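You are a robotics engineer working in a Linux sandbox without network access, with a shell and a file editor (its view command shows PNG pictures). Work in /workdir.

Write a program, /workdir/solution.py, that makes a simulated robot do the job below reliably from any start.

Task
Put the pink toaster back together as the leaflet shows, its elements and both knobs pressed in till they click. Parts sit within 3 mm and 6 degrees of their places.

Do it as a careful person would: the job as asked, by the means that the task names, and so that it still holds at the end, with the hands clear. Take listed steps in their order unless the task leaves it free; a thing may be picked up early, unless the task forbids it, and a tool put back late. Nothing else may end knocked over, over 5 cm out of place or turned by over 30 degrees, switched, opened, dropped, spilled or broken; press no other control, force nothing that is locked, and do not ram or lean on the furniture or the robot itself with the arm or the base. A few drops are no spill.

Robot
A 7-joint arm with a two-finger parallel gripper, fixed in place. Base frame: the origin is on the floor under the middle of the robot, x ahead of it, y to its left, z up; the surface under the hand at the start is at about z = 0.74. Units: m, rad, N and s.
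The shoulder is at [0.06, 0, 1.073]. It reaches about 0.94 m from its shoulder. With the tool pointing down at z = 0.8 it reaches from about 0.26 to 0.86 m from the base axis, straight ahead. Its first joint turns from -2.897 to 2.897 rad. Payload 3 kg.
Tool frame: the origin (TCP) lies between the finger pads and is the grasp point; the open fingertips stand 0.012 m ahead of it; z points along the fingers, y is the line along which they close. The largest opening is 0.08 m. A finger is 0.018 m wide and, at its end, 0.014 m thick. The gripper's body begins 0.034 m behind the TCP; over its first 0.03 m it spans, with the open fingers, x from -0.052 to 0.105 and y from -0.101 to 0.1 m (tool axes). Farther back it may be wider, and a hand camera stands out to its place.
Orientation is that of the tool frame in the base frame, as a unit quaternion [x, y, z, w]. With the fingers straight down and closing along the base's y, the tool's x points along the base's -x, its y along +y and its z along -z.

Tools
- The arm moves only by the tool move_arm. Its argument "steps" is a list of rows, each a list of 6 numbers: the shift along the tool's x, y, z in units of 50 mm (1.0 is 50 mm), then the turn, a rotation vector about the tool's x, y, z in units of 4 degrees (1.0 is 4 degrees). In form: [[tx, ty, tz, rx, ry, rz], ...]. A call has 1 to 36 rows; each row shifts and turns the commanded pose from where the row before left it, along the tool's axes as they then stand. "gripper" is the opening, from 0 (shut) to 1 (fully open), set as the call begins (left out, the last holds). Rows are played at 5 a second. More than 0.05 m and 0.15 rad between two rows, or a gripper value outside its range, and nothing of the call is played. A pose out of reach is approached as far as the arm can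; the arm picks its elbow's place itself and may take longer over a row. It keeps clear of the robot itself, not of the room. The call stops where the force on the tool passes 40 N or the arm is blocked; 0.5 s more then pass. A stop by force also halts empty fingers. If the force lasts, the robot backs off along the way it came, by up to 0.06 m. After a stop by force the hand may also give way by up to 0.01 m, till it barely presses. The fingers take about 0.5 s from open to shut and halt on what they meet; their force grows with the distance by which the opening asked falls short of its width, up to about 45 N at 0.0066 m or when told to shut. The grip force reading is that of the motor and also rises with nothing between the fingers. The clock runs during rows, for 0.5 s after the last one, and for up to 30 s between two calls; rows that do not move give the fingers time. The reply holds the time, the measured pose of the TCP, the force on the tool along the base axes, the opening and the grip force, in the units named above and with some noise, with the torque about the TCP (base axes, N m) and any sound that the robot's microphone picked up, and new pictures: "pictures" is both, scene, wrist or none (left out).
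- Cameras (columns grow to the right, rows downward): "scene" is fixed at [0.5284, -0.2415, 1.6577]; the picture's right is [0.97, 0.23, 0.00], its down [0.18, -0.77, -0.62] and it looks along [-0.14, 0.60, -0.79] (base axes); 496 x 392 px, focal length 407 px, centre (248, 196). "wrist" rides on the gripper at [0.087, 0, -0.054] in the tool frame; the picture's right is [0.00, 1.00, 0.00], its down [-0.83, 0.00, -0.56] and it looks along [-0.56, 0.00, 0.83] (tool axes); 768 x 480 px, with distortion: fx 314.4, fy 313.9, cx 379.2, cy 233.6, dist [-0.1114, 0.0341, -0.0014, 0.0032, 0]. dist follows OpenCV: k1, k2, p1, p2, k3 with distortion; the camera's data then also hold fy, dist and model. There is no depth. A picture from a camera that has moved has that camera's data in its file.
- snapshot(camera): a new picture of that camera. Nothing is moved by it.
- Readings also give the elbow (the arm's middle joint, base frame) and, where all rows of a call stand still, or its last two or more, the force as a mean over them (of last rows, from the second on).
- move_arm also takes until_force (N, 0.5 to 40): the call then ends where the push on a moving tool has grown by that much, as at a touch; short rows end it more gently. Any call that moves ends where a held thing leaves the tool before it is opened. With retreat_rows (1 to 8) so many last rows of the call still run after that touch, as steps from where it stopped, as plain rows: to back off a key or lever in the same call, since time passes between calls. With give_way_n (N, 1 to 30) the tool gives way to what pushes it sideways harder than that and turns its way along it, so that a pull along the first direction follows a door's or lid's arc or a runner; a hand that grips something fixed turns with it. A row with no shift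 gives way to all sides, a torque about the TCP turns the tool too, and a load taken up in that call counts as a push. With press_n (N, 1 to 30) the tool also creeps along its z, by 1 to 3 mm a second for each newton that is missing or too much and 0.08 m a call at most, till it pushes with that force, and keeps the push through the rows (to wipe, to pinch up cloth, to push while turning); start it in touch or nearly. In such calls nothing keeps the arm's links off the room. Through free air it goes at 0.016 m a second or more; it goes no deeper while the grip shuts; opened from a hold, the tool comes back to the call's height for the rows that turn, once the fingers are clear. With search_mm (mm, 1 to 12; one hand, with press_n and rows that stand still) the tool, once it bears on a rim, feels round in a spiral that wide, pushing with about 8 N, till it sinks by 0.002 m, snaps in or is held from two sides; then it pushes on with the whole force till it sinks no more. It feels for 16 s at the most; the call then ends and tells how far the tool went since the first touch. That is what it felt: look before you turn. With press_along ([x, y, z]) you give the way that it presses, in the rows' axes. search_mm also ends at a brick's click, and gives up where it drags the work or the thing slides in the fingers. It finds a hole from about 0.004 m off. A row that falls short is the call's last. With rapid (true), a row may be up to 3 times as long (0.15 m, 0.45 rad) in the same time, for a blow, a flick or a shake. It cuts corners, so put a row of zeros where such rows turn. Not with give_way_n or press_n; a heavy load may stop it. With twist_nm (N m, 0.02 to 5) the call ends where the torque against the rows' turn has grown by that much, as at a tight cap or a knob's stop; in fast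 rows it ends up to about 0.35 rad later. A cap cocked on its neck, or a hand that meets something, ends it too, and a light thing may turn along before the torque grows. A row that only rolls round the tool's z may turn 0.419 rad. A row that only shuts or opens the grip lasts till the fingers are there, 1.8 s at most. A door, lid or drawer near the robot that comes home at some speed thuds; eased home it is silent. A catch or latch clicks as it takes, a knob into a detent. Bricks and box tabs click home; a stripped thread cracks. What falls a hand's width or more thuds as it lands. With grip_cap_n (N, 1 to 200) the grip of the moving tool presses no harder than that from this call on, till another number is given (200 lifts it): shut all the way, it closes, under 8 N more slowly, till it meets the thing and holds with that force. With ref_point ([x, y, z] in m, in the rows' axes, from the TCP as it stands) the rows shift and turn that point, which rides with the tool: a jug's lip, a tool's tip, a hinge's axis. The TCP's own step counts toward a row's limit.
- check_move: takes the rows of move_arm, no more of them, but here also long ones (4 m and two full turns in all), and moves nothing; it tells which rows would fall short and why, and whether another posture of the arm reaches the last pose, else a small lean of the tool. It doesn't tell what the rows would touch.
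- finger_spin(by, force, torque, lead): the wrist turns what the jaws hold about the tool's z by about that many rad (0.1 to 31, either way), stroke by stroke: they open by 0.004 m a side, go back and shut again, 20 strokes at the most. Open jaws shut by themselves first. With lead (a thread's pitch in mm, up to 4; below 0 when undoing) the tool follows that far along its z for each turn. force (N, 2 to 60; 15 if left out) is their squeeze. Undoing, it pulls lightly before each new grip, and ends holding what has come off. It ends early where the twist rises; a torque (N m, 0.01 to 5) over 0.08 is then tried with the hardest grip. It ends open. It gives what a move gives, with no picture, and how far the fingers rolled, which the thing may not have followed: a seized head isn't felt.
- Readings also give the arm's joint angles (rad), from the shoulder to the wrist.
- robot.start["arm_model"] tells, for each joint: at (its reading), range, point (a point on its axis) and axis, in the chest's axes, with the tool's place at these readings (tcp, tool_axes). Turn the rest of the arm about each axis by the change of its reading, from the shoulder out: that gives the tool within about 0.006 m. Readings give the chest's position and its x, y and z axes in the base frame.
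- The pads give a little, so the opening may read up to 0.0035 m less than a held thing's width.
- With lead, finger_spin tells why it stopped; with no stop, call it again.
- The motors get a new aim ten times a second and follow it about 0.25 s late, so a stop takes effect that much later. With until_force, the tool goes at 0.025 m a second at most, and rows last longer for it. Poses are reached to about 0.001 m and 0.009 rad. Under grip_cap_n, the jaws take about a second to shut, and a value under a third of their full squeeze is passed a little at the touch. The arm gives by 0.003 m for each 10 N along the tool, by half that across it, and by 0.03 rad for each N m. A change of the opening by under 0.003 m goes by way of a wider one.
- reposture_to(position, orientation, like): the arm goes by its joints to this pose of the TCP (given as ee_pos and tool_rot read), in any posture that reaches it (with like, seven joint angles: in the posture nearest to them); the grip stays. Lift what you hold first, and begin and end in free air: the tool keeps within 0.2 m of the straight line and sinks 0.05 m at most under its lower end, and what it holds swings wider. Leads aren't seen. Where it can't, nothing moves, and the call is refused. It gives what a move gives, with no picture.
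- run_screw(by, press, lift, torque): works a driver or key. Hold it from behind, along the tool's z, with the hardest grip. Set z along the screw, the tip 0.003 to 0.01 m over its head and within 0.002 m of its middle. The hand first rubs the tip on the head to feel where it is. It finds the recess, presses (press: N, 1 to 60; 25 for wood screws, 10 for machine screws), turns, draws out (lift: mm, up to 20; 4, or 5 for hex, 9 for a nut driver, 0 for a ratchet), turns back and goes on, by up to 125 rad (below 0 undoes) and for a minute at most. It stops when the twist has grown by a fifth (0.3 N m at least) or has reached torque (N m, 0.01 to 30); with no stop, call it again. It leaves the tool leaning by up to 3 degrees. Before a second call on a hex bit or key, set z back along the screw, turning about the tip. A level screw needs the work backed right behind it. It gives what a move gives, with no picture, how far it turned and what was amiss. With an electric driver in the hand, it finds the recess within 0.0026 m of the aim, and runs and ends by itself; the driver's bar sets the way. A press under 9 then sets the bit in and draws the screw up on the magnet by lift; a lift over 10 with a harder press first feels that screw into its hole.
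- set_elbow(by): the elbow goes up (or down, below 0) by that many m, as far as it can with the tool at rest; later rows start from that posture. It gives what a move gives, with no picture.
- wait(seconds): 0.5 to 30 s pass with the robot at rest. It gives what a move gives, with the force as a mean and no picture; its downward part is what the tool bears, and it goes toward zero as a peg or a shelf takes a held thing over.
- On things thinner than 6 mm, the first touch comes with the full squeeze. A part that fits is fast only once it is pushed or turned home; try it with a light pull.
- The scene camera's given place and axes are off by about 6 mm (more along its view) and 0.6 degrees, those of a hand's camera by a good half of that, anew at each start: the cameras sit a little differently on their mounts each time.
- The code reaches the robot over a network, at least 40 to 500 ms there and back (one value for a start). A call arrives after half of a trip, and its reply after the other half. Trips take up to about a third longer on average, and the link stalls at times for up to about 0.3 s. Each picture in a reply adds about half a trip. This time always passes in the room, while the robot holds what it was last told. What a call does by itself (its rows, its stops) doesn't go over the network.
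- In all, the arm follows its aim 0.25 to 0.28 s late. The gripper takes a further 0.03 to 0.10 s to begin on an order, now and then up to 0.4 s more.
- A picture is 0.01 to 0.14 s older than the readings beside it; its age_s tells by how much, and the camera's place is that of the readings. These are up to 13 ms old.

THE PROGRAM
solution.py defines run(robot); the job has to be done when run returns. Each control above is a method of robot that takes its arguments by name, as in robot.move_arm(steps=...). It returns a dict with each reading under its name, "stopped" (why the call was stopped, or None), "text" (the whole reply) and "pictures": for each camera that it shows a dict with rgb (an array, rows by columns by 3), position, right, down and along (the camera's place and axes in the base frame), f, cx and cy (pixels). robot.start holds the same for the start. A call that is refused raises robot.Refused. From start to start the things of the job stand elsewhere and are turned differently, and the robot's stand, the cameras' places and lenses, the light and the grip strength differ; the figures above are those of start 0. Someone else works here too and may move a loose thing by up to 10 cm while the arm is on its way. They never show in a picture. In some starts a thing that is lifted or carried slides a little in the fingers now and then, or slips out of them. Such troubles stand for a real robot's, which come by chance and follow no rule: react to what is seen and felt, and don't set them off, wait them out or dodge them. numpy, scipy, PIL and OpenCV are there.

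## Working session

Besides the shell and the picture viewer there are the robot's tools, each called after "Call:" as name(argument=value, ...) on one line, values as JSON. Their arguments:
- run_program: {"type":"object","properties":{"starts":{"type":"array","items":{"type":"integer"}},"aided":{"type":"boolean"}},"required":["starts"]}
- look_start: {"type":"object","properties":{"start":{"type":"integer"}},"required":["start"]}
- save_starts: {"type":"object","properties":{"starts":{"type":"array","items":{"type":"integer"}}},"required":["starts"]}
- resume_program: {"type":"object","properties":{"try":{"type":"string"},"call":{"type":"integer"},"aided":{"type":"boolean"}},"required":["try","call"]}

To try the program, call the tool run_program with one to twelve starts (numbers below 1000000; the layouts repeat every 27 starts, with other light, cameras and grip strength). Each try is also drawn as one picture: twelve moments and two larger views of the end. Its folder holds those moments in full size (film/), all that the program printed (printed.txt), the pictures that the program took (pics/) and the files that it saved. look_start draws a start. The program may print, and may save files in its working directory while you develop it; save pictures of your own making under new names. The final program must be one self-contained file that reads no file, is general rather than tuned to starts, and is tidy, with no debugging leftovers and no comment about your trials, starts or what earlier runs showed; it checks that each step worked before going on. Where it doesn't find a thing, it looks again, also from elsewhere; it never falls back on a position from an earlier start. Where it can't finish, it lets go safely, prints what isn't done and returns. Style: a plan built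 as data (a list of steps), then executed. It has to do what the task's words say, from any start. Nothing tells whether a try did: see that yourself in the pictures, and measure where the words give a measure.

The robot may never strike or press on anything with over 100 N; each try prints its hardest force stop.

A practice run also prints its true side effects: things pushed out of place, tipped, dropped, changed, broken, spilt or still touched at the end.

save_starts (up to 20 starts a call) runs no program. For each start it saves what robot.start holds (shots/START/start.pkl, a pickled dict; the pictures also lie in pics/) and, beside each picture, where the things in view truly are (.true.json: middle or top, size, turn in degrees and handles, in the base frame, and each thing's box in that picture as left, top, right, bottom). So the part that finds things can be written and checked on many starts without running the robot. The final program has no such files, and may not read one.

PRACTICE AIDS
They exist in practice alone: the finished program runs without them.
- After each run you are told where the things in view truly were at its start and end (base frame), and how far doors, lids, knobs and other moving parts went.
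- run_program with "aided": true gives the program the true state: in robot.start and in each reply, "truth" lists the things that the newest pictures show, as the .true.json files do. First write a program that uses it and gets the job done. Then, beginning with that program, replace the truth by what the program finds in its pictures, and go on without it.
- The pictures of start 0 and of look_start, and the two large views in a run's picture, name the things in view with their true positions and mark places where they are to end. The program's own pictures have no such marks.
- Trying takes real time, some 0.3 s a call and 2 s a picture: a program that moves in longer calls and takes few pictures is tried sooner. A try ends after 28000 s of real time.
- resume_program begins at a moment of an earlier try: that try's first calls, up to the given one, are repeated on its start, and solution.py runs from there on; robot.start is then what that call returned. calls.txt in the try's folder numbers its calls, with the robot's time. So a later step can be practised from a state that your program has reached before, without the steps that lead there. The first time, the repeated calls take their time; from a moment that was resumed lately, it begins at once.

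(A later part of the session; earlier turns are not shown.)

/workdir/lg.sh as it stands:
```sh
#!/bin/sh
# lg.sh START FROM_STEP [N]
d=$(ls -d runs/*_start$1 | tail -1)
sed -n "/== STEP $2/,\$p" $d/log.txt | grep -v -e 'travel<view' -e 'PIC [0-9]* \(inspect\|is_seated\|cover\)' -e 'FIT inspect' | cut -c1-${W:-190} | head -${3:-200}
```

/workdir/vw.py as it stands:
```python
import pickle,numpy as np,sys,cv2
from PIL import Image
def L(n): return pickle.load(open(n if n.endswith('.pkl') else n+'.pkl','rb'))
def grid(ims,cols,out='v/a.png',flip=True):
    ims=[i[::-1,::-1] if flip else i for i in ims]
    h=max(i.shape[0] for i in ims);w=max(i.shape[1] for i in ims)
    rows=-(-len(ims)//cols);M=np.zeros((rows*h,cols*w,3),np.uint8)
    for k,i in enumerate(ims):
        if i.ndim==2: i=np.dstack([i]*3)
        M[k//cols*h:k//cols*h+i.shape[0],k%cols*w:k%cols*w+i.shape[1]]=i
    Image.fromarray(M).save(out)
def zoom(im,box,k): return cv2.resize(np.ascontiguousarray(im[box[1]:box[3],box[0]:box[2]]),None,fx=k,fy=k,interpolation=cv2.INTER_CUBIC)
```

```bash
cd /workdir; echo --- 277; W=170 ./lg.sh 277 'back guard' 200 | grep -v 'settle\|PIC' | sed -n '/INSPECT True guard/,$p' | head -14; echo --- 270; W=200 ./lg.sh 270 'front guard' 12;  grep 'SURVEY' runs/016_start270/log.txt | head -1;  grep 'INSPECT.*guard' runs/016_start270/log.txt | head -8; echo --- 284; grep 'SURVEY' runs/016_start284/log.txt | head -1;  grep 'INSPECT.*spring' runs/016_start284/log.txt | head -12
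```

```text
--- 277
INSPECT True guard [438 -13 38] y90 t0 true+[-24.4 0.6 0.5] y90 t0
PLAN guard seat 1 g1 [450 -12 76] h90 l-0 -> [16 33 106] h180 l0
208 t393 travel<take [449.9 -12.4 121.5] h90 l-0 e[0.1 0. 0.4] F[0 0 -1] w10.7
SHOWS True 0.41 guard [438 -13 38] y90 t0 true+[-24.4 0.6 0.5] y90 t0 d [0.4 -0.4 0.4]
210 t395 take<insert [449.9 -12.4 121.5] h90 l-0 F[0 0 0] w10.7
213 t400 creep<take [449.7 -12.3 76.2] h90 l-0 e[0.1 0.1 -0.5] F[0 0 0] w10.7
214 t401 grip<take [449.7 -12.3 76.1] h90 l-0 F[0 0 0] w0.0
215 t403 grip<take [449.7 -12.3 76.1] h90 l-0 F[0 0 0] w11.0
!! back guard: the fingers did not close on the guard
216 t404 recover<complete [448.3 -13.5 126.3] h90 l-0 e[-1.3 -1.2 0.2] F[0 1 0] w11.0
PLAN guard seat 1 g1 [450 -12 76] h90 l-0 -> [16 33 106] h180 l0
INSPECT True guard [438 -13 38] y90 t0 true+[-24.2 0.6 0.6] y90 t0
PLAN guard seat 1 g1 [450 -13 76] h90 l-0 -> [16 33 106] h180 l0
227 t422 travel<take [449.5 -12.5 119.8] h90 l-0 e[-0.1 0.1 -1.2] F[0 0 0] w11.0
--- 270
== STEP front guard cpu 192 wall 820
INSPECT False guard [515 3 26] y123 t0 true+[-20.1 -13.4 0.2] y123 t0
INSPECT False guard [515 3 26] y123 t0 true+[-20.1 -13.4 0.2] y123 t0
INSPECT False guard [515 3 26] y123 t0 true+[-20.1 -13.4 0.2] y123 t0
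!! front guard: the arm stopped: stopped in row 10: the arm was blocked (forearm on something outside); the commanded pose is now the measured one
375 t759 recover<complete [-503.8 -267.2 247.8] h91 l7 e[-0.7 -0.7 0.2] F[0 2 0] w79.8
SURVEY shell [80 -157 68] | element [277 -12 50] | element [191 -12 49] | element [481 -8 35] | guard [16 21 68] | carriage [64 0 80] | tray [-333 -132 9] | knob [-181 106 1] | dial [-57 -187 9] | spr
INSPECT False guard [514 4 26] y123 t0 true+[-19.8 -14. 0.6] y123 t0
INSPECT False guard [514 4 26] y123 t0 true+[-19.8 -14. 0.6] y123 t0
INSPECT False guard [514 4 26] y123 t0 true+[-19.8 -14. 0.6] y123 t0
INSPECT False guard [514 4 26] y123 t0 true+[-19.8 -13.9 0.7] y123 t0
INSPECT False guard [514 4 26] y123 t0 true+[-19.8 -13.8 0.7] y123 t0
SURVEY shell [-311 6 65] | element [277 -12 50] | element [191 -12 49] | element [481 -8 35] | guard [344 -12 38] | carriage [316 -152 21] | tray [-333 -132 9] | knob [-181 106 1] | dial [-57 -187 9] | spring [-162 -78 15] | spring [-248 106 3]
INSPECT True guard [344 -12 38] y90 t0 true+[0.3 -0. 0.7] y90 t0
INSPECT False guard [515 3 26] y123 t0 true+[-20.1 -13.4 0.2] y123 t0
INSPECT False guard [515 3 26] y123 t0 true+[-20.1 -13.4 0.2] y123 t0
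INSPECT False guard [515 3 26] y123 t0 true+[-20.1 -13.4 0.2] y123 t0
INSPECT False guard [514 4 26] y123 t0 true+[-19.8 -14. 0.6] y123 t0
INSPECT False guard [514 4 26] y123 t0 true+[-19.8 -14. 0.6] y123 t0
INSPECT False guard [514 4 26] y123 t0 true+[-19.8 -14. 0.6] y123 t0
INSPECT False guard [514 4 26] y123 t0 true+[-19.8 -13.9 0.7] y123 t0
--- 284
SURVEY shell [-311 6 66] | element [234 -12 49] | element [277 -12 49] | element [191 -12 50] | guard [414 -12 37] | guard [506 -20 26] | carriage [316 -151 21] | tray [-334 -132 10] | knob [38 -191 10] | dial [-227 -205 10] | spring [-197 -156 15] | spring [-283 88 3]
INSPECT False spring [-283 88 3] y0 t0 true+[-0.4 0.5 -0.3] y-170 t0
INSPECT False spring [-130 -217 -4] y-2 t90 true+[-67.2 60.4 19.3] y-149 t0
INSPECT False spring [-288 87 15] y-0 t0 true+[3.9 0.6 -12.2] y-170 t0
INSPECT False spring [-283 88 3] y0 t0 true+[-0.7 -0.1 -0.2] y-170 t0
INSPECT False spring [420 70 7] y-177 t90 true+[-617.3 -226.7 7.4] y-149 t0
INSPECT True spring [-283 88 3] y-0 t0 true+[-0.6 0.3 -0.3] y-170 t0
INSPECT True spring [-197 -156 15] y-0 t0 true+[0.1 -0.4 -0.4] y-149 t0
INSPECT False spring [-283 88 3] y-0 t0 true+[-0.6 0.3 -0.3] y-170 t0
INSPECT False spring [-195 85 7] y7 t90 true+[-88.4 3.4 -4.6] y-170 t0
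INSPECT False spring [-205 85 7] y3 t90 true+[-79.2 3.5 -4.6] y-170 t0
INSPECT False spring [-190 85 7] y178 t90 true+[-94.3 3.4 -4.6] y-170 t0
INSPECT False spring [-283 88 3] y0 t0 true+[-0.8 0.1 -0.2] y-170 t0
```

```bash
cd /workdir
ls runs/016_start284/film; python3 - <<'E'
from vw import *
import glob
f=sorted(glob.glob('runs/016_start284/film/*.png'));g=sorted(glob.glob('runs/016_start270/film/*.png'))
grid([np.array(Image.open(x).convert('RGB'))[:,60:580] for x in (f[4],f[5],f[11],g[3],g[5],g[6])],3,flip=False)
E
```

```text
00_0s.png
01_51s.png
02_118s.png
03_199s.png
04_282s.png
05_446s.png
06_625s.png
07_913s.png
08_1072s.png
09_1322s.png
10_1545s.png
11_1832s.png
```

View /workdir/v/a.png

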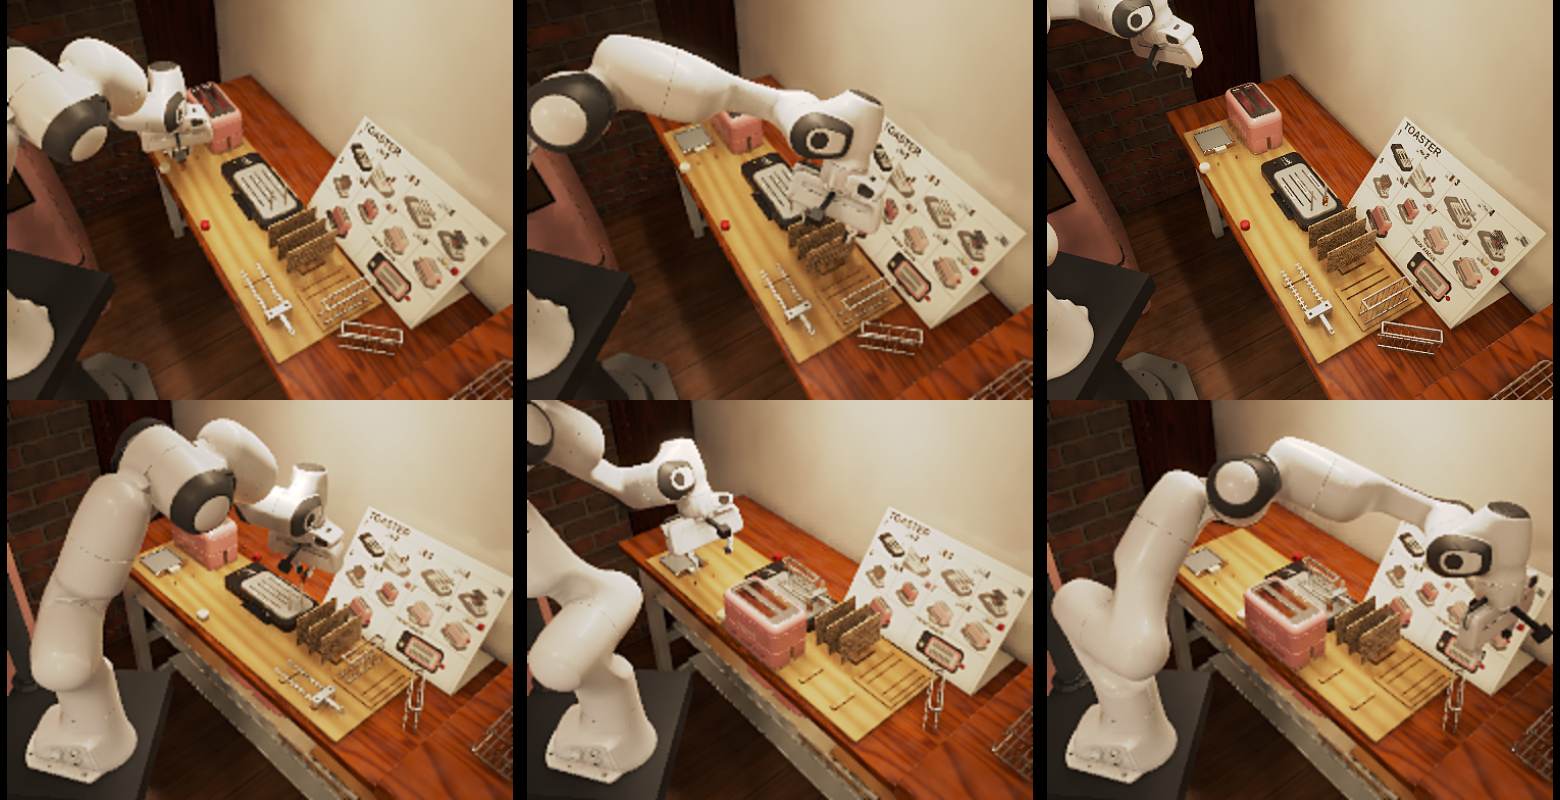

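```bash
cd /workdir; wc -l p/*.py d/*.py; cat build.sh lg.sh ed.py; cat p/a_geo.py p/b_shapes.py
```

```text
   70 p/a_geo.py
  215 p/b_shapes.py
  231 p/c_eyes.py
  126 p/d_arm.py
  119 p/e_parts.py
   82 p/f_bench.py
   88 p/g_guide.py
  149 p/h_scout.py
  110 p/i_planner.py
  218 p/j_fitter.py
   30 p/k_run.py
   74 d/spy.py
   24 d/x1.py
    6 d/x2.py
 1542 total
#!/bin/sh
cd /workdir; cat p/*.py "$@" > solution.py
#!/bin/sh
# lg.sh START FROM_STEP [N]
d=$(ls -d runs/*_start$1 | tail -1)
sed -n "/== STEP $2/,\$p" $d/log.txt | grep -v -e 'travel<view' -e 'PIC [0-9]* \(inspect\|is_seated\|cover\)' -e 'FIT inspect' | cut -c1-${W:-190} | head -${3:-200}
def sub(f,*pairs):
    s=open(f).read()
    for a,b in pairs:
        assert a in s,(f,a)
        s=s.replace(a,b)
    open(f,'w').write(s)
def cut(f,a,b,new):
    s=open(f).read();i=s.index(a);j=s.index(b,i) if b else len(s);open(f,'w').write(s[:i]+new+s[j:])
"""Puts the pink toaster together in the order of its leaflet.

Lengths are in mm and angles in degrees. Once the toaster's base is found, all
poses are 4 x 4 matrices in its frame: x toward the lever, y toward the back,
z up from the board that it stands on.
"""
import copy
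import itertools
from dataclasses import dataclass
from functools import lru_cache

import cv2
import numpy as np
from numpy.linalg import inv, norm
from scipy import fft
from scipy.spatial.transform import Rotation


# ---------------------------------------------------------------- geometry

def shift(x=0.0, y=0.0, z=0.0):
    pose = np.eye(4)
    pose[:3, 3] = x, y, z
    return pose


def turn(axis, degrees):
    pose = np.eye(4)
    pose[:3, :3] = Rotation.from_euler(axis, degrees, degrees=True).as_matrix()
    return pose


def twist(six):
    """The pose for a shift and a rotation vector in radians."""
    pose = shift(*six[:3])
    pose[:3, :3] = Rotation.from_rotvec(six[3:]).as_matrix()
    return pose


def untwist(pose):
    return np.r_[pose[:3, 3], Rotation.from_matrix(pose[:3, :3]).as_rotvec()]


def apply(pose, points):
    return np.asarray(points, float) @ pose[:3, :3].T + pose[:3, 3]


def unit(vectors):
    return vectors / (norm(vectors, axis=-1, keepdims=True) + 1e-9)


def angle(a, b):
    return np.degrees(np.arccos(np.clip(unit(np.asarray(a, float)) @ unit(np.asarray(b, float)), -1, 1)))


def wrap(degrees):
    return (degrees + 180) % 360 - 180


def yaw_of(pose):
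    return np.degrees(np.arctan2(pose[1, 0], pose[0, 0]))


def spins(count):
    return [turn('z', 360 * i / count) for i in range(count)]


def hand_at(point, heading, lean=0.0):
    """A tool pose. The camera faces the heading; a lean tips the fingers that way."""
    return shift(*point) @ turn('z', heading) @ turn('y', 180 - lean)


# ------------------------------------------------------------------ shapes
# A solid is a row (x0, x1, y0, y1, z0, z1, radius of its upright edges).
# An edge sample is a row (point, direction, radius, polarity). With a radius it lies on the
# outline of a rod; polarity 1 says that the left side is the brighter, seen from above.

def box(x0, x1, y0, y1, z0, z1, radius=0.0):
    return x0, x1, y0, y1, z0, z1, radius


def post(x, y, radius, z0, z1):
    return box(x - radius, x + radius, y - radius, y + radius, z0, z1, radius)


def line(a, b, polarity=0, radius=0.0, spacing=4.0):
    a, b = np.array(a, float), np.array(b, float)
    count = max(1, round(norm(b - a) / spacing))
    return [(*(a + (b - a) * (i + .5) / count), *unit(b - a), radius, polarity) for i in range(count)]


def rod(a, b, radius, spacing=4.0):
    return line(a, b, 0, radius, spacing) + line(b, a, 0, radius, spacing)


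def loop(x0, x1, y0, y1, z, polarity=0, radius=0.0, spacing=4.0):
    """A level rectangle with rounded corners; polarity 1 is bright inside."""
    samples = []
    centres = [(x1 - radius, y0 + radius), (x1 - radius, y1 - radius),
               (x0 + radius, y1 - radius), (x0 + radius, y0 + radius)]
    pieces = round(radius * np.pi / 2 / spacing)
    for k, (x, y) in enumerate(centres):
        for i in range(pieces):
            a = np.pi / 2 * (k - 1 + (i + .5) / pieces)
            samples.append((x + radius * np.cos(a), y + radius * np.sin(a), z, -np.sin(a), np.cos(a), 0, 0, polarity))
        out = radius * np.array([np.cos(np.pi / 2 * k), np.sin(np.pi / 2 * k)])
        a, b = centres[k] + out, centres[(k + 1) % 4] + out
        if norm(b - a) > 1:
            samples += line((*a, z), (*b, z), polarity, spacing=min(spacing, norm(b - a) / 2))
    return samples


def ring(x, y, z, radius, polarity=0):
    return loop(x - radius, x + radius, y - radius, y + radius, z, polarity, radius, min(2.5, radius / 2))


def box_edges(x0, x1, y0, y1, z0, z1, radius=0.0):
    corners = list(itertools.product((x0, x1), (y0, y1), (z0, z1)))
    pairs = [(a, b) for a, b in itertools.combinations(corners, 2) if np.count_nonzero(np.subtract(a, b)) == 1]
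    return [sample for a, b in pairs if norm(np.subtract(a, b)) > 5 for sample in line(a, b)]


def corners_of(solid):
    """The corners of a solid, with its rounded edges as chamfers."""
    x0, x1, y0, y1, z0, z1, radius = solid
    cut = .6 * radius
    return np.array([*itertools.product((x0, x1), (y0 + cut, y1 - cut), (z0, z1)),
                     *itertools.product((x0 + cut, x1 - cut), (y0, y1), (z0, z1))])


class Shape:
    """Solids for clearance and hiding, sharp edges for fitting, rough ones for searching.

    The edges of a plain shape only show where they are its outline.
    """

    def __init__(self, name, solids, edges=(), rough=(), plain=False):
        self.name, self.plain = name, plain
        self.solids = np.array(solids, float)
        self.edges = np.array(edges, float).reshape(-1, 8)
        self.all_edges = np.array([*edges, *rough], float).reshape(-1, 8)
        self.low, self.high = self.solids[:, 0:6:2].min(0), self.solids[:, 1:6:2].max(0)
        self.middle, self.size = (self.low + self.high) / 2, self.high - self.low

    def distance(self, points):
        """From each point to the nearest solid; below zero inside."""
        bounds, radius = self.solids[:, :6].T[..., None], self.solids[:, 6:]
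        x, y, z = (np.maximum(bounds[2 * i] - points[:, i], points[:, i] - bounds[2 * i + 1]) for i in range(3))
        x, y = x + radius, y + radius
        side = np.hypot(np.maximum(x, 0), np.maximum(y, 0)) + np.minimum(np.maximum(x, y), 0) - radius
        return (np.hypot(np.maximum(side, 0), np.maximum(z, 0)) + np.minimum(np.maximum(side, z), 0)).min(0)

    @lru_cache(maxsize=None)
    def hull(self):
        return Shape(self.name, [box(*np.c_[self.low, self.high].ravel(), self.solids[0, 6])])

    @lru_cache(maxsize=None)
    def skin(self, spacing):
        """Points all over the surface."""
        points = []
        for solid in self.solids:
            low, high, radius = solid[0:6:2], solid[1:6:2], solid[6]
            axes = [np.linspace(a, b, int(np.ceil((b - a) / spacing)) + 1) for a, b in zip(low, high)]
            grid = np.array(list(itertools.product(*axes)))
            core = grid[:, :2].clip(low[:2] + radius, high[:2] - radius)
            grid[:, :2] = core + unit(grid[:, :2] - core) * norm(grid[:, :2] - core, axis=1)[:, None].clip(0, radius)
            points.append(grid[self.distance(grid) > -.5])
        return np.vstack(points)

    def backs(self, points, eye):
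        """Which of the points the eye sees against the shape itself."""
        beyond = points[:, None] + unit(points - eye)[:, None] * np.arange(0, 30, 2)[:, None]
        return (self.distance(beyond.reshape(-1, 3)).reshape(len(points), -1) < 0).any(1)

    def hides(self, points, eye):
        """Which of the points a solid hides from the eye."""
        inset = .3 + .3 * self.solids[:, 6:] * (1, 1, 0)
        ray, enter, leave = eye - points + 1e-6, 0, 1
        for i in range(3):
            a, b = ((self.solids[:, 2 * i + k] + sign * inset[:, i])[:, None] for k, sign in ((0, 1), (1, -1)))
            a, b = (a - points[:, i]) / ray[:, i], (b - points[:, i]) / ray[:, i]
            enter, leave = np.maximum(enter, np.minimum(a, b)), np.minimum(leave, np.maximum(a, b))
        return (enter < leave).any(0)


BOARD_HEIGHT = 752.0
TABLE_Z, BASE_Z, PLATE_Z = -12.0, 30.0, 38.0
ROD_X, ROD_Y, ROD_TOP = 101.5, 21.0, 116.0
SHAFT = (-110.6, -21.8)

BASE = Shape(
    'base',
    [box(-138, 138, -67.5, 67.5, 0, BASE_Z, 24), box(-76.5, 123.5, -53, 53, BASE_Z, PLATE_Z, 18),
     box(-32, 79, -81, -65, 0, 7), post(*SHAFT, 3, BASE_Z, 41),
     *(post(ROD_X, y, 3, PLATE_Z, ROD_TOP) for y in (-ROD_Y, ROD_Y))],
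    [*(s for y in (-33, -9, 9, 33) for s in loop(-47, 78.3, y - 1.95, y + 1.95, PLATE_Z, -1)),
     *(s for y in (-42, 0, 42) for s in loop(-13.5, 37, y - 1.85, y + 1.85, PLATE_Z, -1)),
     *(s for y in (-ROD_Y, ROD_Y) for s in rod((ROD_X, y, 42), (ROD_X, y, 112), 3))],
    loop(-137.5, 137.5, -67, 67, 28, -1, 24) + loop(-76, 123, -52.5, 52.5, 37, 1, 18))

SPRING = Shape('spring', [post(0, 0, 7.5, 0, 30)],
               ring(0, 0, 1, 7.4) + ring(0, 0, 29, 7.4) + rod((0, 0, 1), (0, 0, 29), 7.2, 2.5))

KNOB = Shape('knob', [post(0, 0, 13, 0, 17), post(0, 0, 10.5, 17, 20)],
             ring(0, 0, 0, 13) + ring(0, 0, 0, 3.5) + ring(0, 0, 17, 13) + ring(0, 0, 20, 10.3)
             + rod((0, 0, 0), (0, 0, 17), 13, 2.5))

DIAL = Shape('dial', [post(0, 0, 16.6, 0, 15), post(0, 0, 14.2, 15, 18)],
             ring(0, 0, 0, 16.6) + ring(0, 0, 15, 16.6) + ring(0, 0, 18, 14.2) + rod((0, 0, 0), (0, 0, 15), 16.6, 2.5),
             plain=True)

CARRIAGE = Shape(
    'carriage',
    [box(-10, 10, -31, 31, 0, 20), box(10, 62, -4.5, 4.5, 8, 14), post(55, 0, 3, 14, 26),
     box(-138, -10, -27, -15, 1.5, 4.7), box(-138, -10, 15, 27, 1.5, 4.7)],
    [*box_edges(-10, 10, -31, 31, 0, 20), *box_edges(10, 62, -4.5, 4.5, 8, 14),
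     *ring(0, -ROD_Y, 20, 3.75, -1), *ring(0, ROD_Y, 20, 3.75, -1),
     *(s for y in (-ROD_Y, ROD_Y) for x in np.arange(-136, -12, 12.)
       for s in loop(x - 2, x + 2, y - 6, y + 6, 4.75, spacing=8))])

GUARD_FRAME = [box(-61.7, 61.7, -13.25, -10.75, 67.5, 76), box(-61.7, 61.7, 10.75, 13.25, 67.5, 76),
               box(-61.7, -59.2, -10.75, 10.75, 67.5, 76), box(59.2, 61.7, -10.75, 10.75, 67.5, 76),
               box(-61, 61, -13.2, -10.8, 0, 10.5), box(-61, 61, 10.8, 13.2, 0, 10.5)]
GUARD_WIRES = list(itertools.product(np.linspace(-60.3, 60.3, 9), (-12, 12)))
GUARD = Shape(
    'guard', GUARD_FRAME + [post(x, y, .8, 10.5, 67.5) for x, y in GUARD_WIRES],
    [*(s for solid in GUARD_FRAME for s in box_edges(*solid)),
     *(s for x, y in GUARD_WIRES for s in rod((x, y, 14), (x, y, 65), .8, 10))])

ELEMENT = Shape(
    'element', [box(-70, 70, -1.5, 1.5, 15.5, 99), box(-24, 24, -1.5, 1.5, 0, 15.5)],
    [*loop(-70, 70, -1.5, 1.5, 99, 1), *(s for x in (-70, 70) for y in (-1.5, 1.5) for s in line((x, y, 16), (x, y, 99))),
     *(s for y in (-1.5, 1.5) for s in line((-70, y, 15.5), (70, y, 15.5), spacing=8))])

SHELL = Shape(
    'shell', [box(-105, 105, -57.5, 57.5, 0, 118, 25), box(-98, 98, -50, 50, 118, 130, 20)],
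    [*loop(-76.05, 60.25, -34, -8, 130), *loop(-76.05, 60.25, 8, 34, 130), *loop(-89.7, 89.7, -42, 42, 130, 0, 15)],
    loop(-105, 105, -57.5, 57.5, 0, 0, 25))

TRAY = Shape(
    'tray', [box(-51, 51, 0, 109.5, 0, 5.5), box(-51, -48, 0, 105, 0, 12), box(48, 51, 0, 105, 0, 12),
             box(-48, 48, 106.5, 109.5, 0, 12), box(-54, 54, -2.75, 0, 0, 20), box(-18, 18, -19.5, -2.75, 3, 18)],
    [*(s for x in (-51, -48, 48, 51) for s in line((x, 0, 12), (x, 105, 12))),
     *(s for y in (106.5, 109.5) for s in line((-48, y, 12), (48, y, 12))),
     *loop(-48, 48, 0, 106.5, 5.5), *box_edges(-54, 54, -2.75, 0, 0, 20), *loop(-18, 18, -19.5, -2.75, 18, 1, 3)])

BOARD = Shape('board', [box(-432, 450, -208, 80, TABLE_Z, 0)])
TABLE = Shape('table', [box(-580, 607, -219, 290, -60, TABLE_Z)])
HOLDERS = Shape('holders', [box(320, 436, -86, 62, 0, 5), box(176, 292, -46, 22, 0, 12), box(248, 262, -186, -118, 0, 9),
                            box(343, 364, -186, -118, 0, 8), box(-45, 125, 66, 82, 0, 18)])
PEGS = Shape('pegs', [post(-227, -162, 4, 0, 16), post(-227, -102, 4, 0, 16)])
ROOM = Shape('room', [
    box(612, 1200, -310, 290, -750, 175), box(-1200, 1200, 295, 400, -750, 1200),
    *(box(108, 531, 93 + 20 * i, 290, TABLE_Z, 23 + 33 * i) for i in range(8))])
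LANE = Shape('lane', [box(-42, 89, -345, -68, 0, 40)])
BEHIND = Shape('behind', [box(-160, 260, 60, 300, TABLE_Z, 40)])
FOREARM = Shape('forearm', [box(-58, 58, -58, 58, -58, 58, 58)])

PALM = Shape('palm', [
    box(-18, 18, -102, 102, -50, -34), box(-24, 24, -102, 102, -70, -50), box(-32, 32, -102, 102, -126, -70),
    box(-52, -24, -20, 20, -85, -45), box(70, 97, -14, 14, -75, -48), box(80, 107, -14, 14, -90, -62),
    box(32, 90, -14, 14, -126, -75), post(0, 0, 46, -150, -100), post(0, 0, 60, -280, -150)])


@lru_cache(maxsize=None)
def fingers(opening):
    half = opening / 2
    one = [box(-9, 9, half, half + 14.5, -9, 12.4), box(-9.5, 9.5, half + 3, half + 21, -19, -9),
           box(-11, 11, half + 3, half + 27, -40, -19)]
    return Shape('fingers', one + [box(x0, x1, -y1, -y0, z0, z1) for x0, x1, y0, y1, z0, z1, _ in one])


def hand_skin(opening, spacing=5):
    return np.vstack([fingers(round(opening)).skin(spacing), PALM.skin(2 * spacing)])


def gaps(points, things, most=30.0):
    """How near each point comes to each thing, which is a shape with its pose."""
    table = np.full((len(things), len(points)), most)
    for row, (shape, pose) in zip(table, things):
        local = (points - pose[:3, 3]) @ pose[:3, :3]
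        near = np.logical_and.reduce([abs(local[:, i] - shape.middle[i]) < shape.size[i] / 2 + most for i in range(3)])
        if near.any():
            row[near] = np.minimum(shape.distance(local[near]), most)
    return table
```

```bash
cd /workdir; cat p/c_eyes.py p/d_arm.py
```

```text
# ------------------------------------------------------------------ seeing

KNEE = .04  # the slope of log brightness, per pixel, at which an edge counts as half sure


def camera_pose(picture):
    pose = shift(*np.multiply(picture['position'], 1e3))
    axes = np.transpose([picture['right'], picture['down'], picture['along']])
    pose[:3, :3] = Rotation.from_matrix(axes).as_matrix()
    return pose


def sample(image, pixels):
    return cv2.remap(image, pixels.astype(np.float32), None, cv2.INTER_LINEAR)


def slopes(image):
    return [cv2.Scharr(image, -1, *order, scale=1 / 32) for order in ((1, 0), (0, 1))]


class View:
    """A picture, freed of distortion, as log colour, with its camera's pose."""

    def __init__(self, picture, pose):
        self.pose = pose
        height, width = picture['rgb'].shape[:2]
        f, cx, cy = picture['f'], picture['cx'], picture['cy']
        lens = np.array([[f, 0, cx], [0, picture.get('fy', f), cy], [0, 0, 1.]])
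        self.lens = np.array([[f, 0, cx + 40], [0, f, cy + 26], [0, 0, 1.]])
        u, v = cv2.initUndistortRectifyMap(lens, np.array(picture.get('dist', [0] * 5), float), None,
                                           self.lens, (width + 80, height + 52), cv2.CV_32FC1)
        flat = cv2.remap(picture['rgb'].astype(np.float32), u, v, cv2.INTER_CUBIC, borderMode=cv2.BORDER_REPLICATE)
        self.image = np.log(cv2.GaussianBlur(flat, (0, 0), .6).clip(0) + 20)
        self.slopes = slopes(self.image)
        self.usable = ((u > 2) & (u < width - 3) & (v > 2) & (v < height - 3)).astype(np.float32)

    def project(self, points):
        local = apply(inv(self.pose), points) @ self.lens.T
        return local[..., :2] / np.maximum(local[..., 2:], 1)

    def sees(self, points):
        ahead = apply(inv(self.pose), points)[:, 2] > 15
        return ahead & (sample(self.usable, self.project(points)[None].clip(-9, 9999))[0] > .9)

    def without(self, things, margin):
        """The same view, with what the things cover marked as unusable."""
        view = copy.copy(self)
        view.usable = self.usable.copy()
        for shape, pose in things:
            for solid in shape.solids:
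                corners = apply(pose, corners_of(solid))
                if apply(inv(self.pose), corners)[:, 2].min() > 1:
                    hull = cv2.convexHull(self.project(corners).clip(-9999, 9999).astype(np.int32))
                    cv2.fillConvexPoly(view.usable, hull, 0)
                    cv2.polylines(view.usable, [hull], True, 0, 2 * margin)
        return view

    def from_above(self, corner, cell, size):
        """The picture laid on the level plane through the corner, and how much each cell of it tells."""
        to_camera = inv(self.pose)[:3]
        warp = self.lens @ np.c_[to_camera[:, :2] * cell, to_camera @ (*corner, 1)]
        flags = cv2.INTER_LINEAR | cv2.WARP_INVERSE_MAP
        columns, rows = np.arange(size[0], dtype=np.float32), np.arange(size[1], dtype=np.float32)[:, None]
        (a, b, c), (x, y, z) = warp[2].tolist(), (self.pose[:3, 3] - corner).tolist()
        steep = z ** 2 / (z ** 2 + (columns * cell - x) ** 2 + (rows * cell - y) ** 2)
        return (cv2.warpPerspective(self.image, warp, size, flags=flags, borderMode=cv2.BORDER_REPLICATE),
                cv2.warpPerspective(self.usable, warp, size, flags=flags) * (a * columns + b * rows + c > 15) * steep ** 2)


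def grey(image):
    return (image[..., 0] + image[..., 1] + image[..., 2]) / 3


def edge_planes(views, corner, cell, size):
    """The edges that the views agree on in a level plane, as complex directions, with and without sign."""
    signed, unsigned = np.zeros((2, *size[::-1]), np.complex64)
    seen = np.full(size[::-1], .3 if len(views) > 1 else .01, np.float32)
    for view in views:
        image, weight = view.from_above(corner, cell, size)
        x, y, width, height = cv2.boundingRect((weight > .04).astype(np.uint8))
        if width > 2 and height > 2:
            part = np.s_[y:y + height, x:x + width]
            across, down = slopes(image[part])
            slope = grey(across) + 1j * grey(down)
            double = grey(across ** 2 - down ** 2) + 2j * grey(across * down)
            signed[part] += slope * (weight[part] * abs(slope) / (abs(slope) ** 2 + KNEE ** 2))
            unsigned[part] += double * (weight[part] / (abs(double) + KNEE ** 2))
            seen[part] += weight[part]
    return signed / seen, unsigned / seen


def search(shape, views, rest, area, period=360, cell=1.5, keep=4, barred=()):
    """The likeliest poses of a shape that rests as given, by its level edges: in the area, off the barred solids."""
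    edges = shape.all_edges
    points, along = apply(rest, edges[:, :3]), edges[:, 3:6] @ rest[:3, :3].T
    side = np.cross(along, (0, 0, 1))
    points += edges[:, 6:7] * side
    covered = [shape.hides(apply(inv(rest), points + s * side), apply(inv(rest), (0, 0, 1e5))) for s in (-.6, .6)]
    used = (np.abs(along[:, 2]) < .3) & ~covered[0] & ~covered[1]
    points, along, polarity = points[used], along[used], edges[used, 7]
    middle = (points[:, :2].min(0) + points[:, :2].max(0)) / 2
    place, left = (points[:, :2] - middle) @ (1, 1j), along[:, :2] @ (1j, -1)
    radius = np.abs(place).max()
    low, high = np.array(area[0::2], float), np.array(area[1::2], float)
    corner = low - radius
    size = tuple(fft.next_fast_len(int(n) + 2) for n in (high - low + 2 * radius) / cell)
    levels, layers = np.round(points[:, 2] / (3 * cell)), []
    for level in np.unique(levels):
        if np.mean(levels == level) > .08:
            planes = edge_planes(views, (*corner, points[levels == level, 2].mean()), cell, size)
            for order, chosen in ((1, polarity != 0), (2, polarity == 0)):
                if (chosen & (levels == level)).any():
                    layers.append((fft.fft2(planes[order - 1]), order, chosen & (levels == level)))
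    best, best_yaw = np.full(size[::-1], -np.inf, np.float32), np.zeros(size[::-1])
    for yaw in np.arange(0, period, np.degrees(1.5 * cell / radius)):
        spin, total = np.exp(1j * np.radians(yaw)), 0
        for spectrum, order, chosen in layers:
            at = place[chosen] * spin / cell
            pattern = np.zeros(size[::-1], np.complex64)
            np.add.at(pattern, (np.rint(at.imag).astype(int), np.rint(at.real).astype(int)),
                      (left[chosen] * spin) ** order * (polarity[chosen] if order == 1 else 1))
            total = total + spectrum * fft.fft2(pattern).conj()
        score = cv2.GaussianBlur(np.ascontiguousarray(fft.ifft2(total).real), (0, 0), .6)
        best_yaw[score > best] = yaw
        best = np.maximum(best, score)
    first, last = int(radius / cell), ((high - corner) / cell).astype(int) + 1
    best, best_yaw = (plane[first:last[1], first:last[0]].copy() for plane in (best, best_yaw))
    xs, ys = (corner[i] + cell * np.arange(first, last[i]) for i in (0, 1))
    for x0, x1, y0, y1, *_ in barred:
        best[np.ix_((y0 < ys) & (ys < y1), (x0 < xs) & (xs < x1))] = -np.inf
    poses = []
    for _ in range(keep):
        row, column = np.unravel_index(best.argmax(), best.shape)
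        poses.append(shift(xs[column], ys[row]) @ turn('z', best_yaw[row, column]) @ shift(*-middle) @ rest)
        cv2.circle(best, (int(column), int(row)), 5, -np.inf, -1)
    return poses


def match(view, shape, pose, window, others=()):
    """Pairs the shape's visible edge samples with edges of the picture.

    Gives the samples' points, the picture's edges as planes through the lens, and their strengths.
    """
    edges = shape.all_edges if window > 2.5 else shape.edges
    eye = apply(inv(pose), view.pose[:3, 3])
    own = edges[:, :3] + edges[:, 6:7] * unit(np.cross(edges[:, 3:6], eye - edges[:, :3]))
    points = apply(pose, own)
    seen = view.sees(points) & ~shape.hides(own, eye)
    seen &= norm(np.cross(edges[:, 3:6], unit(eye - own)), axis=1) > .25
    if shape.plain:
        side = .8 * unit(np.cross(edges[:, 3:6], eye - own))
        seen &= ~(shape.backs(own + side, eye) & shape.backs(own - side, eye))
    for other, place in others:
        seen[seen] = ~other.hides(apply(inv(place), points[seen]), apply(inv(place), view.pose[:3, 3]))
    if not seen.any():
        return np.zeros((0, 3)), np.zeros((0, 3)), np.zeros(0)
    edges, own, points = edges[seen], own[seen], points[seen]
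    pixels = view.project(points)
    along = unit(view.project(points + edges[:, 3:6] @ pose[:3, :3].T) - pixels)
    left = np.c_[along[:, 1], -along[:, 0]]
    steps = np.arange(-round(4 * window) - 2, round(4 * window) + 3) / 2
    across, down = (sample(s, pixels[:, None] + steps[:, None] * left[:, None]) for s in view.slopes)
    normal = across * left[:, 0, None, None] + down * left[:, 1, None, None]
    power = grey(normal ** 2)
    slope = np.where(edges[:, 7:], (edges[:, 7:] * grey(normal)).clip(0), power ** .5)
    strength = slope ** 2 / (slope ** 2 + KNEE ** 2) * (power / (grey(across ** 2 + down ** 2) + 1e-9)) ** 2
    peak = (slope[:, 1:-1] >= slope[:, :-2]) & (slope[:, 1:-1] > slope[:, 2:])
    merit = peak * strength[:, 1:-1] * np.exp(-.5 * (steps[1:-1] / window) ** 2)
    rows, k = np.arange(len(own)), merit.argmax(1) + 1
    before, top, after = (slope[rows, k + i] for i in (-1, 0, 1))
    offset = steps[k] + (.25 * (after - before) / (2 * top - before - after + 1e-9)).clip(-.5, .5)
    planes = np.c_[left, -(left * pixels).sum(1) - offset] @ view.lens
    return own, planes, strength[rows, k] * peak[rows, k - 1]


def misfit(pose, points, planes):
    """Pixel distances of the matches with the shape so posed before the camera, and how
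    they change with a twist of the shape and with one of the camera."""
    local = apply(pose, points)
    distance = (planes * local).sum(1) / local[:, 2]
    pull = (planes - distance[:, None] * (0, 0, 1)) / local[:, 2:]
    own = pull @ pose[:3, :3]
    return distance, np.c_[own, np.cross(points, own)], -np.c_[pull, np.cross(local, pull)]


def solve(distance, change, strength, window, offset, freedom):
    """One robust least-squares step; the freedom is how far each unknown may stray."""
    weighted = change.T * strength / (1 + (distance / (.6 * window)) ** 2) / (4 * window ** 2)
    stiffness = 1 / np.square(freedom)
    return -np.linalg.solve(weighted @ change + np.diag(stiffness), weighted @ distance + stiffness * offset)


def agreement(distance, strength):
    return float((strength * np.exp(-.5 * (distance / .8) ** 2)).sum() / (len(distance) + 10))


def refine(shape, views, guess, freedom, windows=(4, 3, 2, 1.5, 1, 1), others=(), axes=None):
    """The shape's pose near the guess, and the share of its edges that the pictures show there.

    The freedom holds three shifts and three turns along the axes, which are level unless given.
    """
    axes = shift(*apply(guess, shape.middle)) if axes is None else axes
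    moved, inner, freedom = axes, inv(axes) @ guess, np.r_[freedom[:3], np.radians(freedom[3:])]
    for window in windows:
        matches = [match(view, shape, moved @ inner, window, others) for view in views]
        strength = np.concatenate([m[2] for m in matches])
        for _ in range(3):
            terms = [misfit(inv(view.pose) @ moved, apply(inner, m[0]), m[1]) for view, m in zip(views, matches)]
            distance, change = (np.concatenate([t[i] for t in terms]) for i in (0, 1))
            moved = moved @ twist(solve(distance, change, strength, window, untwist(inv(axes) @ moved), freedom))
    return moved @ inner, agreement(distance, strength)


def calibrate(views, poses):
    """The base's pose and the hand camera's mounting error, from the base as each view has it."""
    given, base, mount = [view.pose for view in views], poses[0], np.eye(4)
    freedom = np.r_[[50] * 3, [.1] * 3, [8] * 3, [.02] * 3]
    for window in (8, 1.5, 1, 1):
        matches = [match(view, BASE, pose, min(window, 1.5)) for view, pose in zip(views, poses)]
        strength = np.concatenate([m[2] for m in matches])
        for _ in range(5):
            terms = [misfit(inv(camera @ mount) @ base, *m[:2]) for camera, m in zip(given, matches)]
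            distance, *changes = (np.concatenate([t[i] for t in terms]) for i in (0, 1, 2))
            step = solve(distance, np.hstack(changes), strength, window, np.r_[np.zeros(6), untwist(mount)], freedom)
            base, mount = base @ twist(step[:6]), mount @ twist(step[6:])
        for view, camera in zip(views, given):
            view.pose = camera @ mount
        poses = [base] * len(views)
    return base, mount, agreement(distance, strength)


# ------------------------------------------------------------------ moving

SHOULDER = (60, 0, 1073)
WRIST_MIDDLE = 45
FOREARM_RADIUS = 58


class Setback(Exception):
    """A step did not work out; the message tells how."""


def poses_between(poses, step, turn_step):
    """Evenly spaced poses that lead through the given ones in straight lines."""
    between = [poses[0]]
    for start, end in zip(poses, poses[1:]):
        way = untwist(inv(start) @ end)
        count = int(max(1, np.ceil(norm(way[:3]) / step), np.ceil(np.degrees(norm(way[3:])) / turn_step)))
        between += [start @ twist(way * (i + 1) / count) for i in range(count)]
    return between


def rows_between(poses, step, turn_step):
    poses = poses_between(poses, step, turn_step)
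    units = np.r_[[50] * 3, np.radians([4] * 3)]
    return [(untwist(inv(start) @ end) / units).tolist() for start, end in zip(poses, poses[1:])]


class Arm:
    """The robot's controls, in the working frame. The aim is the commanded pose."""

    def __init__(self, robot):
        self.robot, self.reply = robot, robot.start
        self.frame, self.mount, self.shoulder = np.eye(4), np.eye(4), np.array(SHOULDER, float)
        self.aim = self.pose
        self.lens = inv(self.pose) @ camera_pose(robot.start['pictures']['wrist'])
        self.heard = ''

    @property
    def pose(self):
        pose = shift(*np.multiply(self.reply['ee_pos'], 1e3))
        pose[:3, :3] = Rotation.from_quat(self.reply['tool_rot']).as_matrix()
        return inv(self.frame) @ pose

    @property
    def opening(self):
        return self.reply['gripper_width'] * 1e3

    @property
    def force(self):
        return np.array(self.reply.get('mean force', self.reply['contact_force'])) @ self.frame[:3, :3]

    def work_in(self, frame):
        self.aim = inv(frame) @ self.frame @ self.aim
        self.frame, self.shoulder = frame, apply(inv(frame), SHOULDER)

    def move(self, *poses, step=40, turn_step=7.5, rest=0, opening=None, **options):
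        """Goes through the poses and tells why it stopped short, if it did."""
        rows = rows_between([self.aim, *poses], step, turn_step) + [[0] * 6] * rest
        if opening is not None:
            options['gripper'] = float(np.clip(opening / 80, 0, 1))
        for first in range(0, len(rows), 36):
            self.reply = self.robot.move_arm(steps=rows[first:first + 36], **options)
            self.heard += self.reply.get('heard', '')
            if self.reply['stopped'] or 'press_n' in options:
                self.aim = self.pose
                return self.reply['stopped']
        self.aim = poses[-1] if poses else self.aim
        error = untwist(inv(self.aim) @ self.pose)
        if norm(error[:3]) > 12 or norm(error[3:]) > .08:
            self.aim = self.pose
            return 'the pose is out of reach'
        if norm(self.force) < 2:
            self.aim = self.aim @ twist(.3 * error)
        return None

    def grip(self, opening, **options):
        self.move(rest=3, opening=opening, **options)

    def reaches(self, *poses):
        rows = rows_between([self.aim, *poses], 1000, 90)
        return not self.robot.check_move(steps=rows).get('would fall short')

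    def look(self):
        picture = self.robot.snapshot(camera='wrist')['pictures']['wrist']
        view = View(picture, inv(self.frame) @ camera_pose(picture) @ self.mount)
        return view.without([(fingers(round(self.opening)), self.pose)], 7)

    def forearm(self, pose):
        """Points along the middle of the forearm, from the wrist on, as low as it may come."""
        wrist = apply(pose, (*88 * unit(apply(inv(pose), self.shoulder)[:2]), -207))
        return wrist + np.arange(0, 260, 50)[:, None] * unit(self.shoulder - wrist)

    def bearing(self, pose):
        """The direction from the shoulder to the tool."""
        return np.degrees(np.arctan2(*(pose[:3, 3] - self.shoulder)[1::-1]))

    def heading(self, pose):
        """Where the camera faces, counted so that the wrist's stop lies at both ends of the scale."""
        middle = self.bearing(pose) + WRIST_MIDDLE
        return middle + wrap(np.degrees(np.arctan2(-pose[0, 1], pose[1, 1])) - middle)

    def strain(self, pose):
        """How near a pose takes the arm to the end of its reach or the wrist to its stop."""
        stretch = norm(self.forearm(pose)[0] - self.shoulder)
        swing = abs(self.heading(pose) - self.bearing(pose) - WRIST_MIDDLE)
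        if stretch > 720 or swing > 175:
            return np.inf
        return max(0, stretch - 640) / 25 + max(0, swing - 125) / 15 + swing / 300

    def sweep(self, start, end):
        """Poses from start to end that turn the wrist the way it can go."""
        headings = self.heading(start), self.heading(end)
        first, last = (turn('z', -h) @ shift(*-pose[:3, 3]) @ pose for h, pose in zip(headings, (start, end)))
        tilt = untwist(inv(first) @ last)
        count = 1 + int(abs(headings[1] - headings[0]) // 60)
        return [shift(*(start[:3, 3] + share * (end[:3, 3] - start[:3, 3])))
                @ turn('z', headings[0] + share * (headings[1] - headings[0])) @ first @ twist(share * tilt)
                for share in np.arange(1, count + 1) / count]

    def facing(self, target, distance, heading, elevation):
        """The tool pose from which the camera looks down at the target."""
        pose = hand_at((0, 0, 0), heading, 56 - elevation)
        camera = pose @ self.lens
        return shift(*(target - camera[:3, 3] - distance * camera[:3, 2])) @ pose
```

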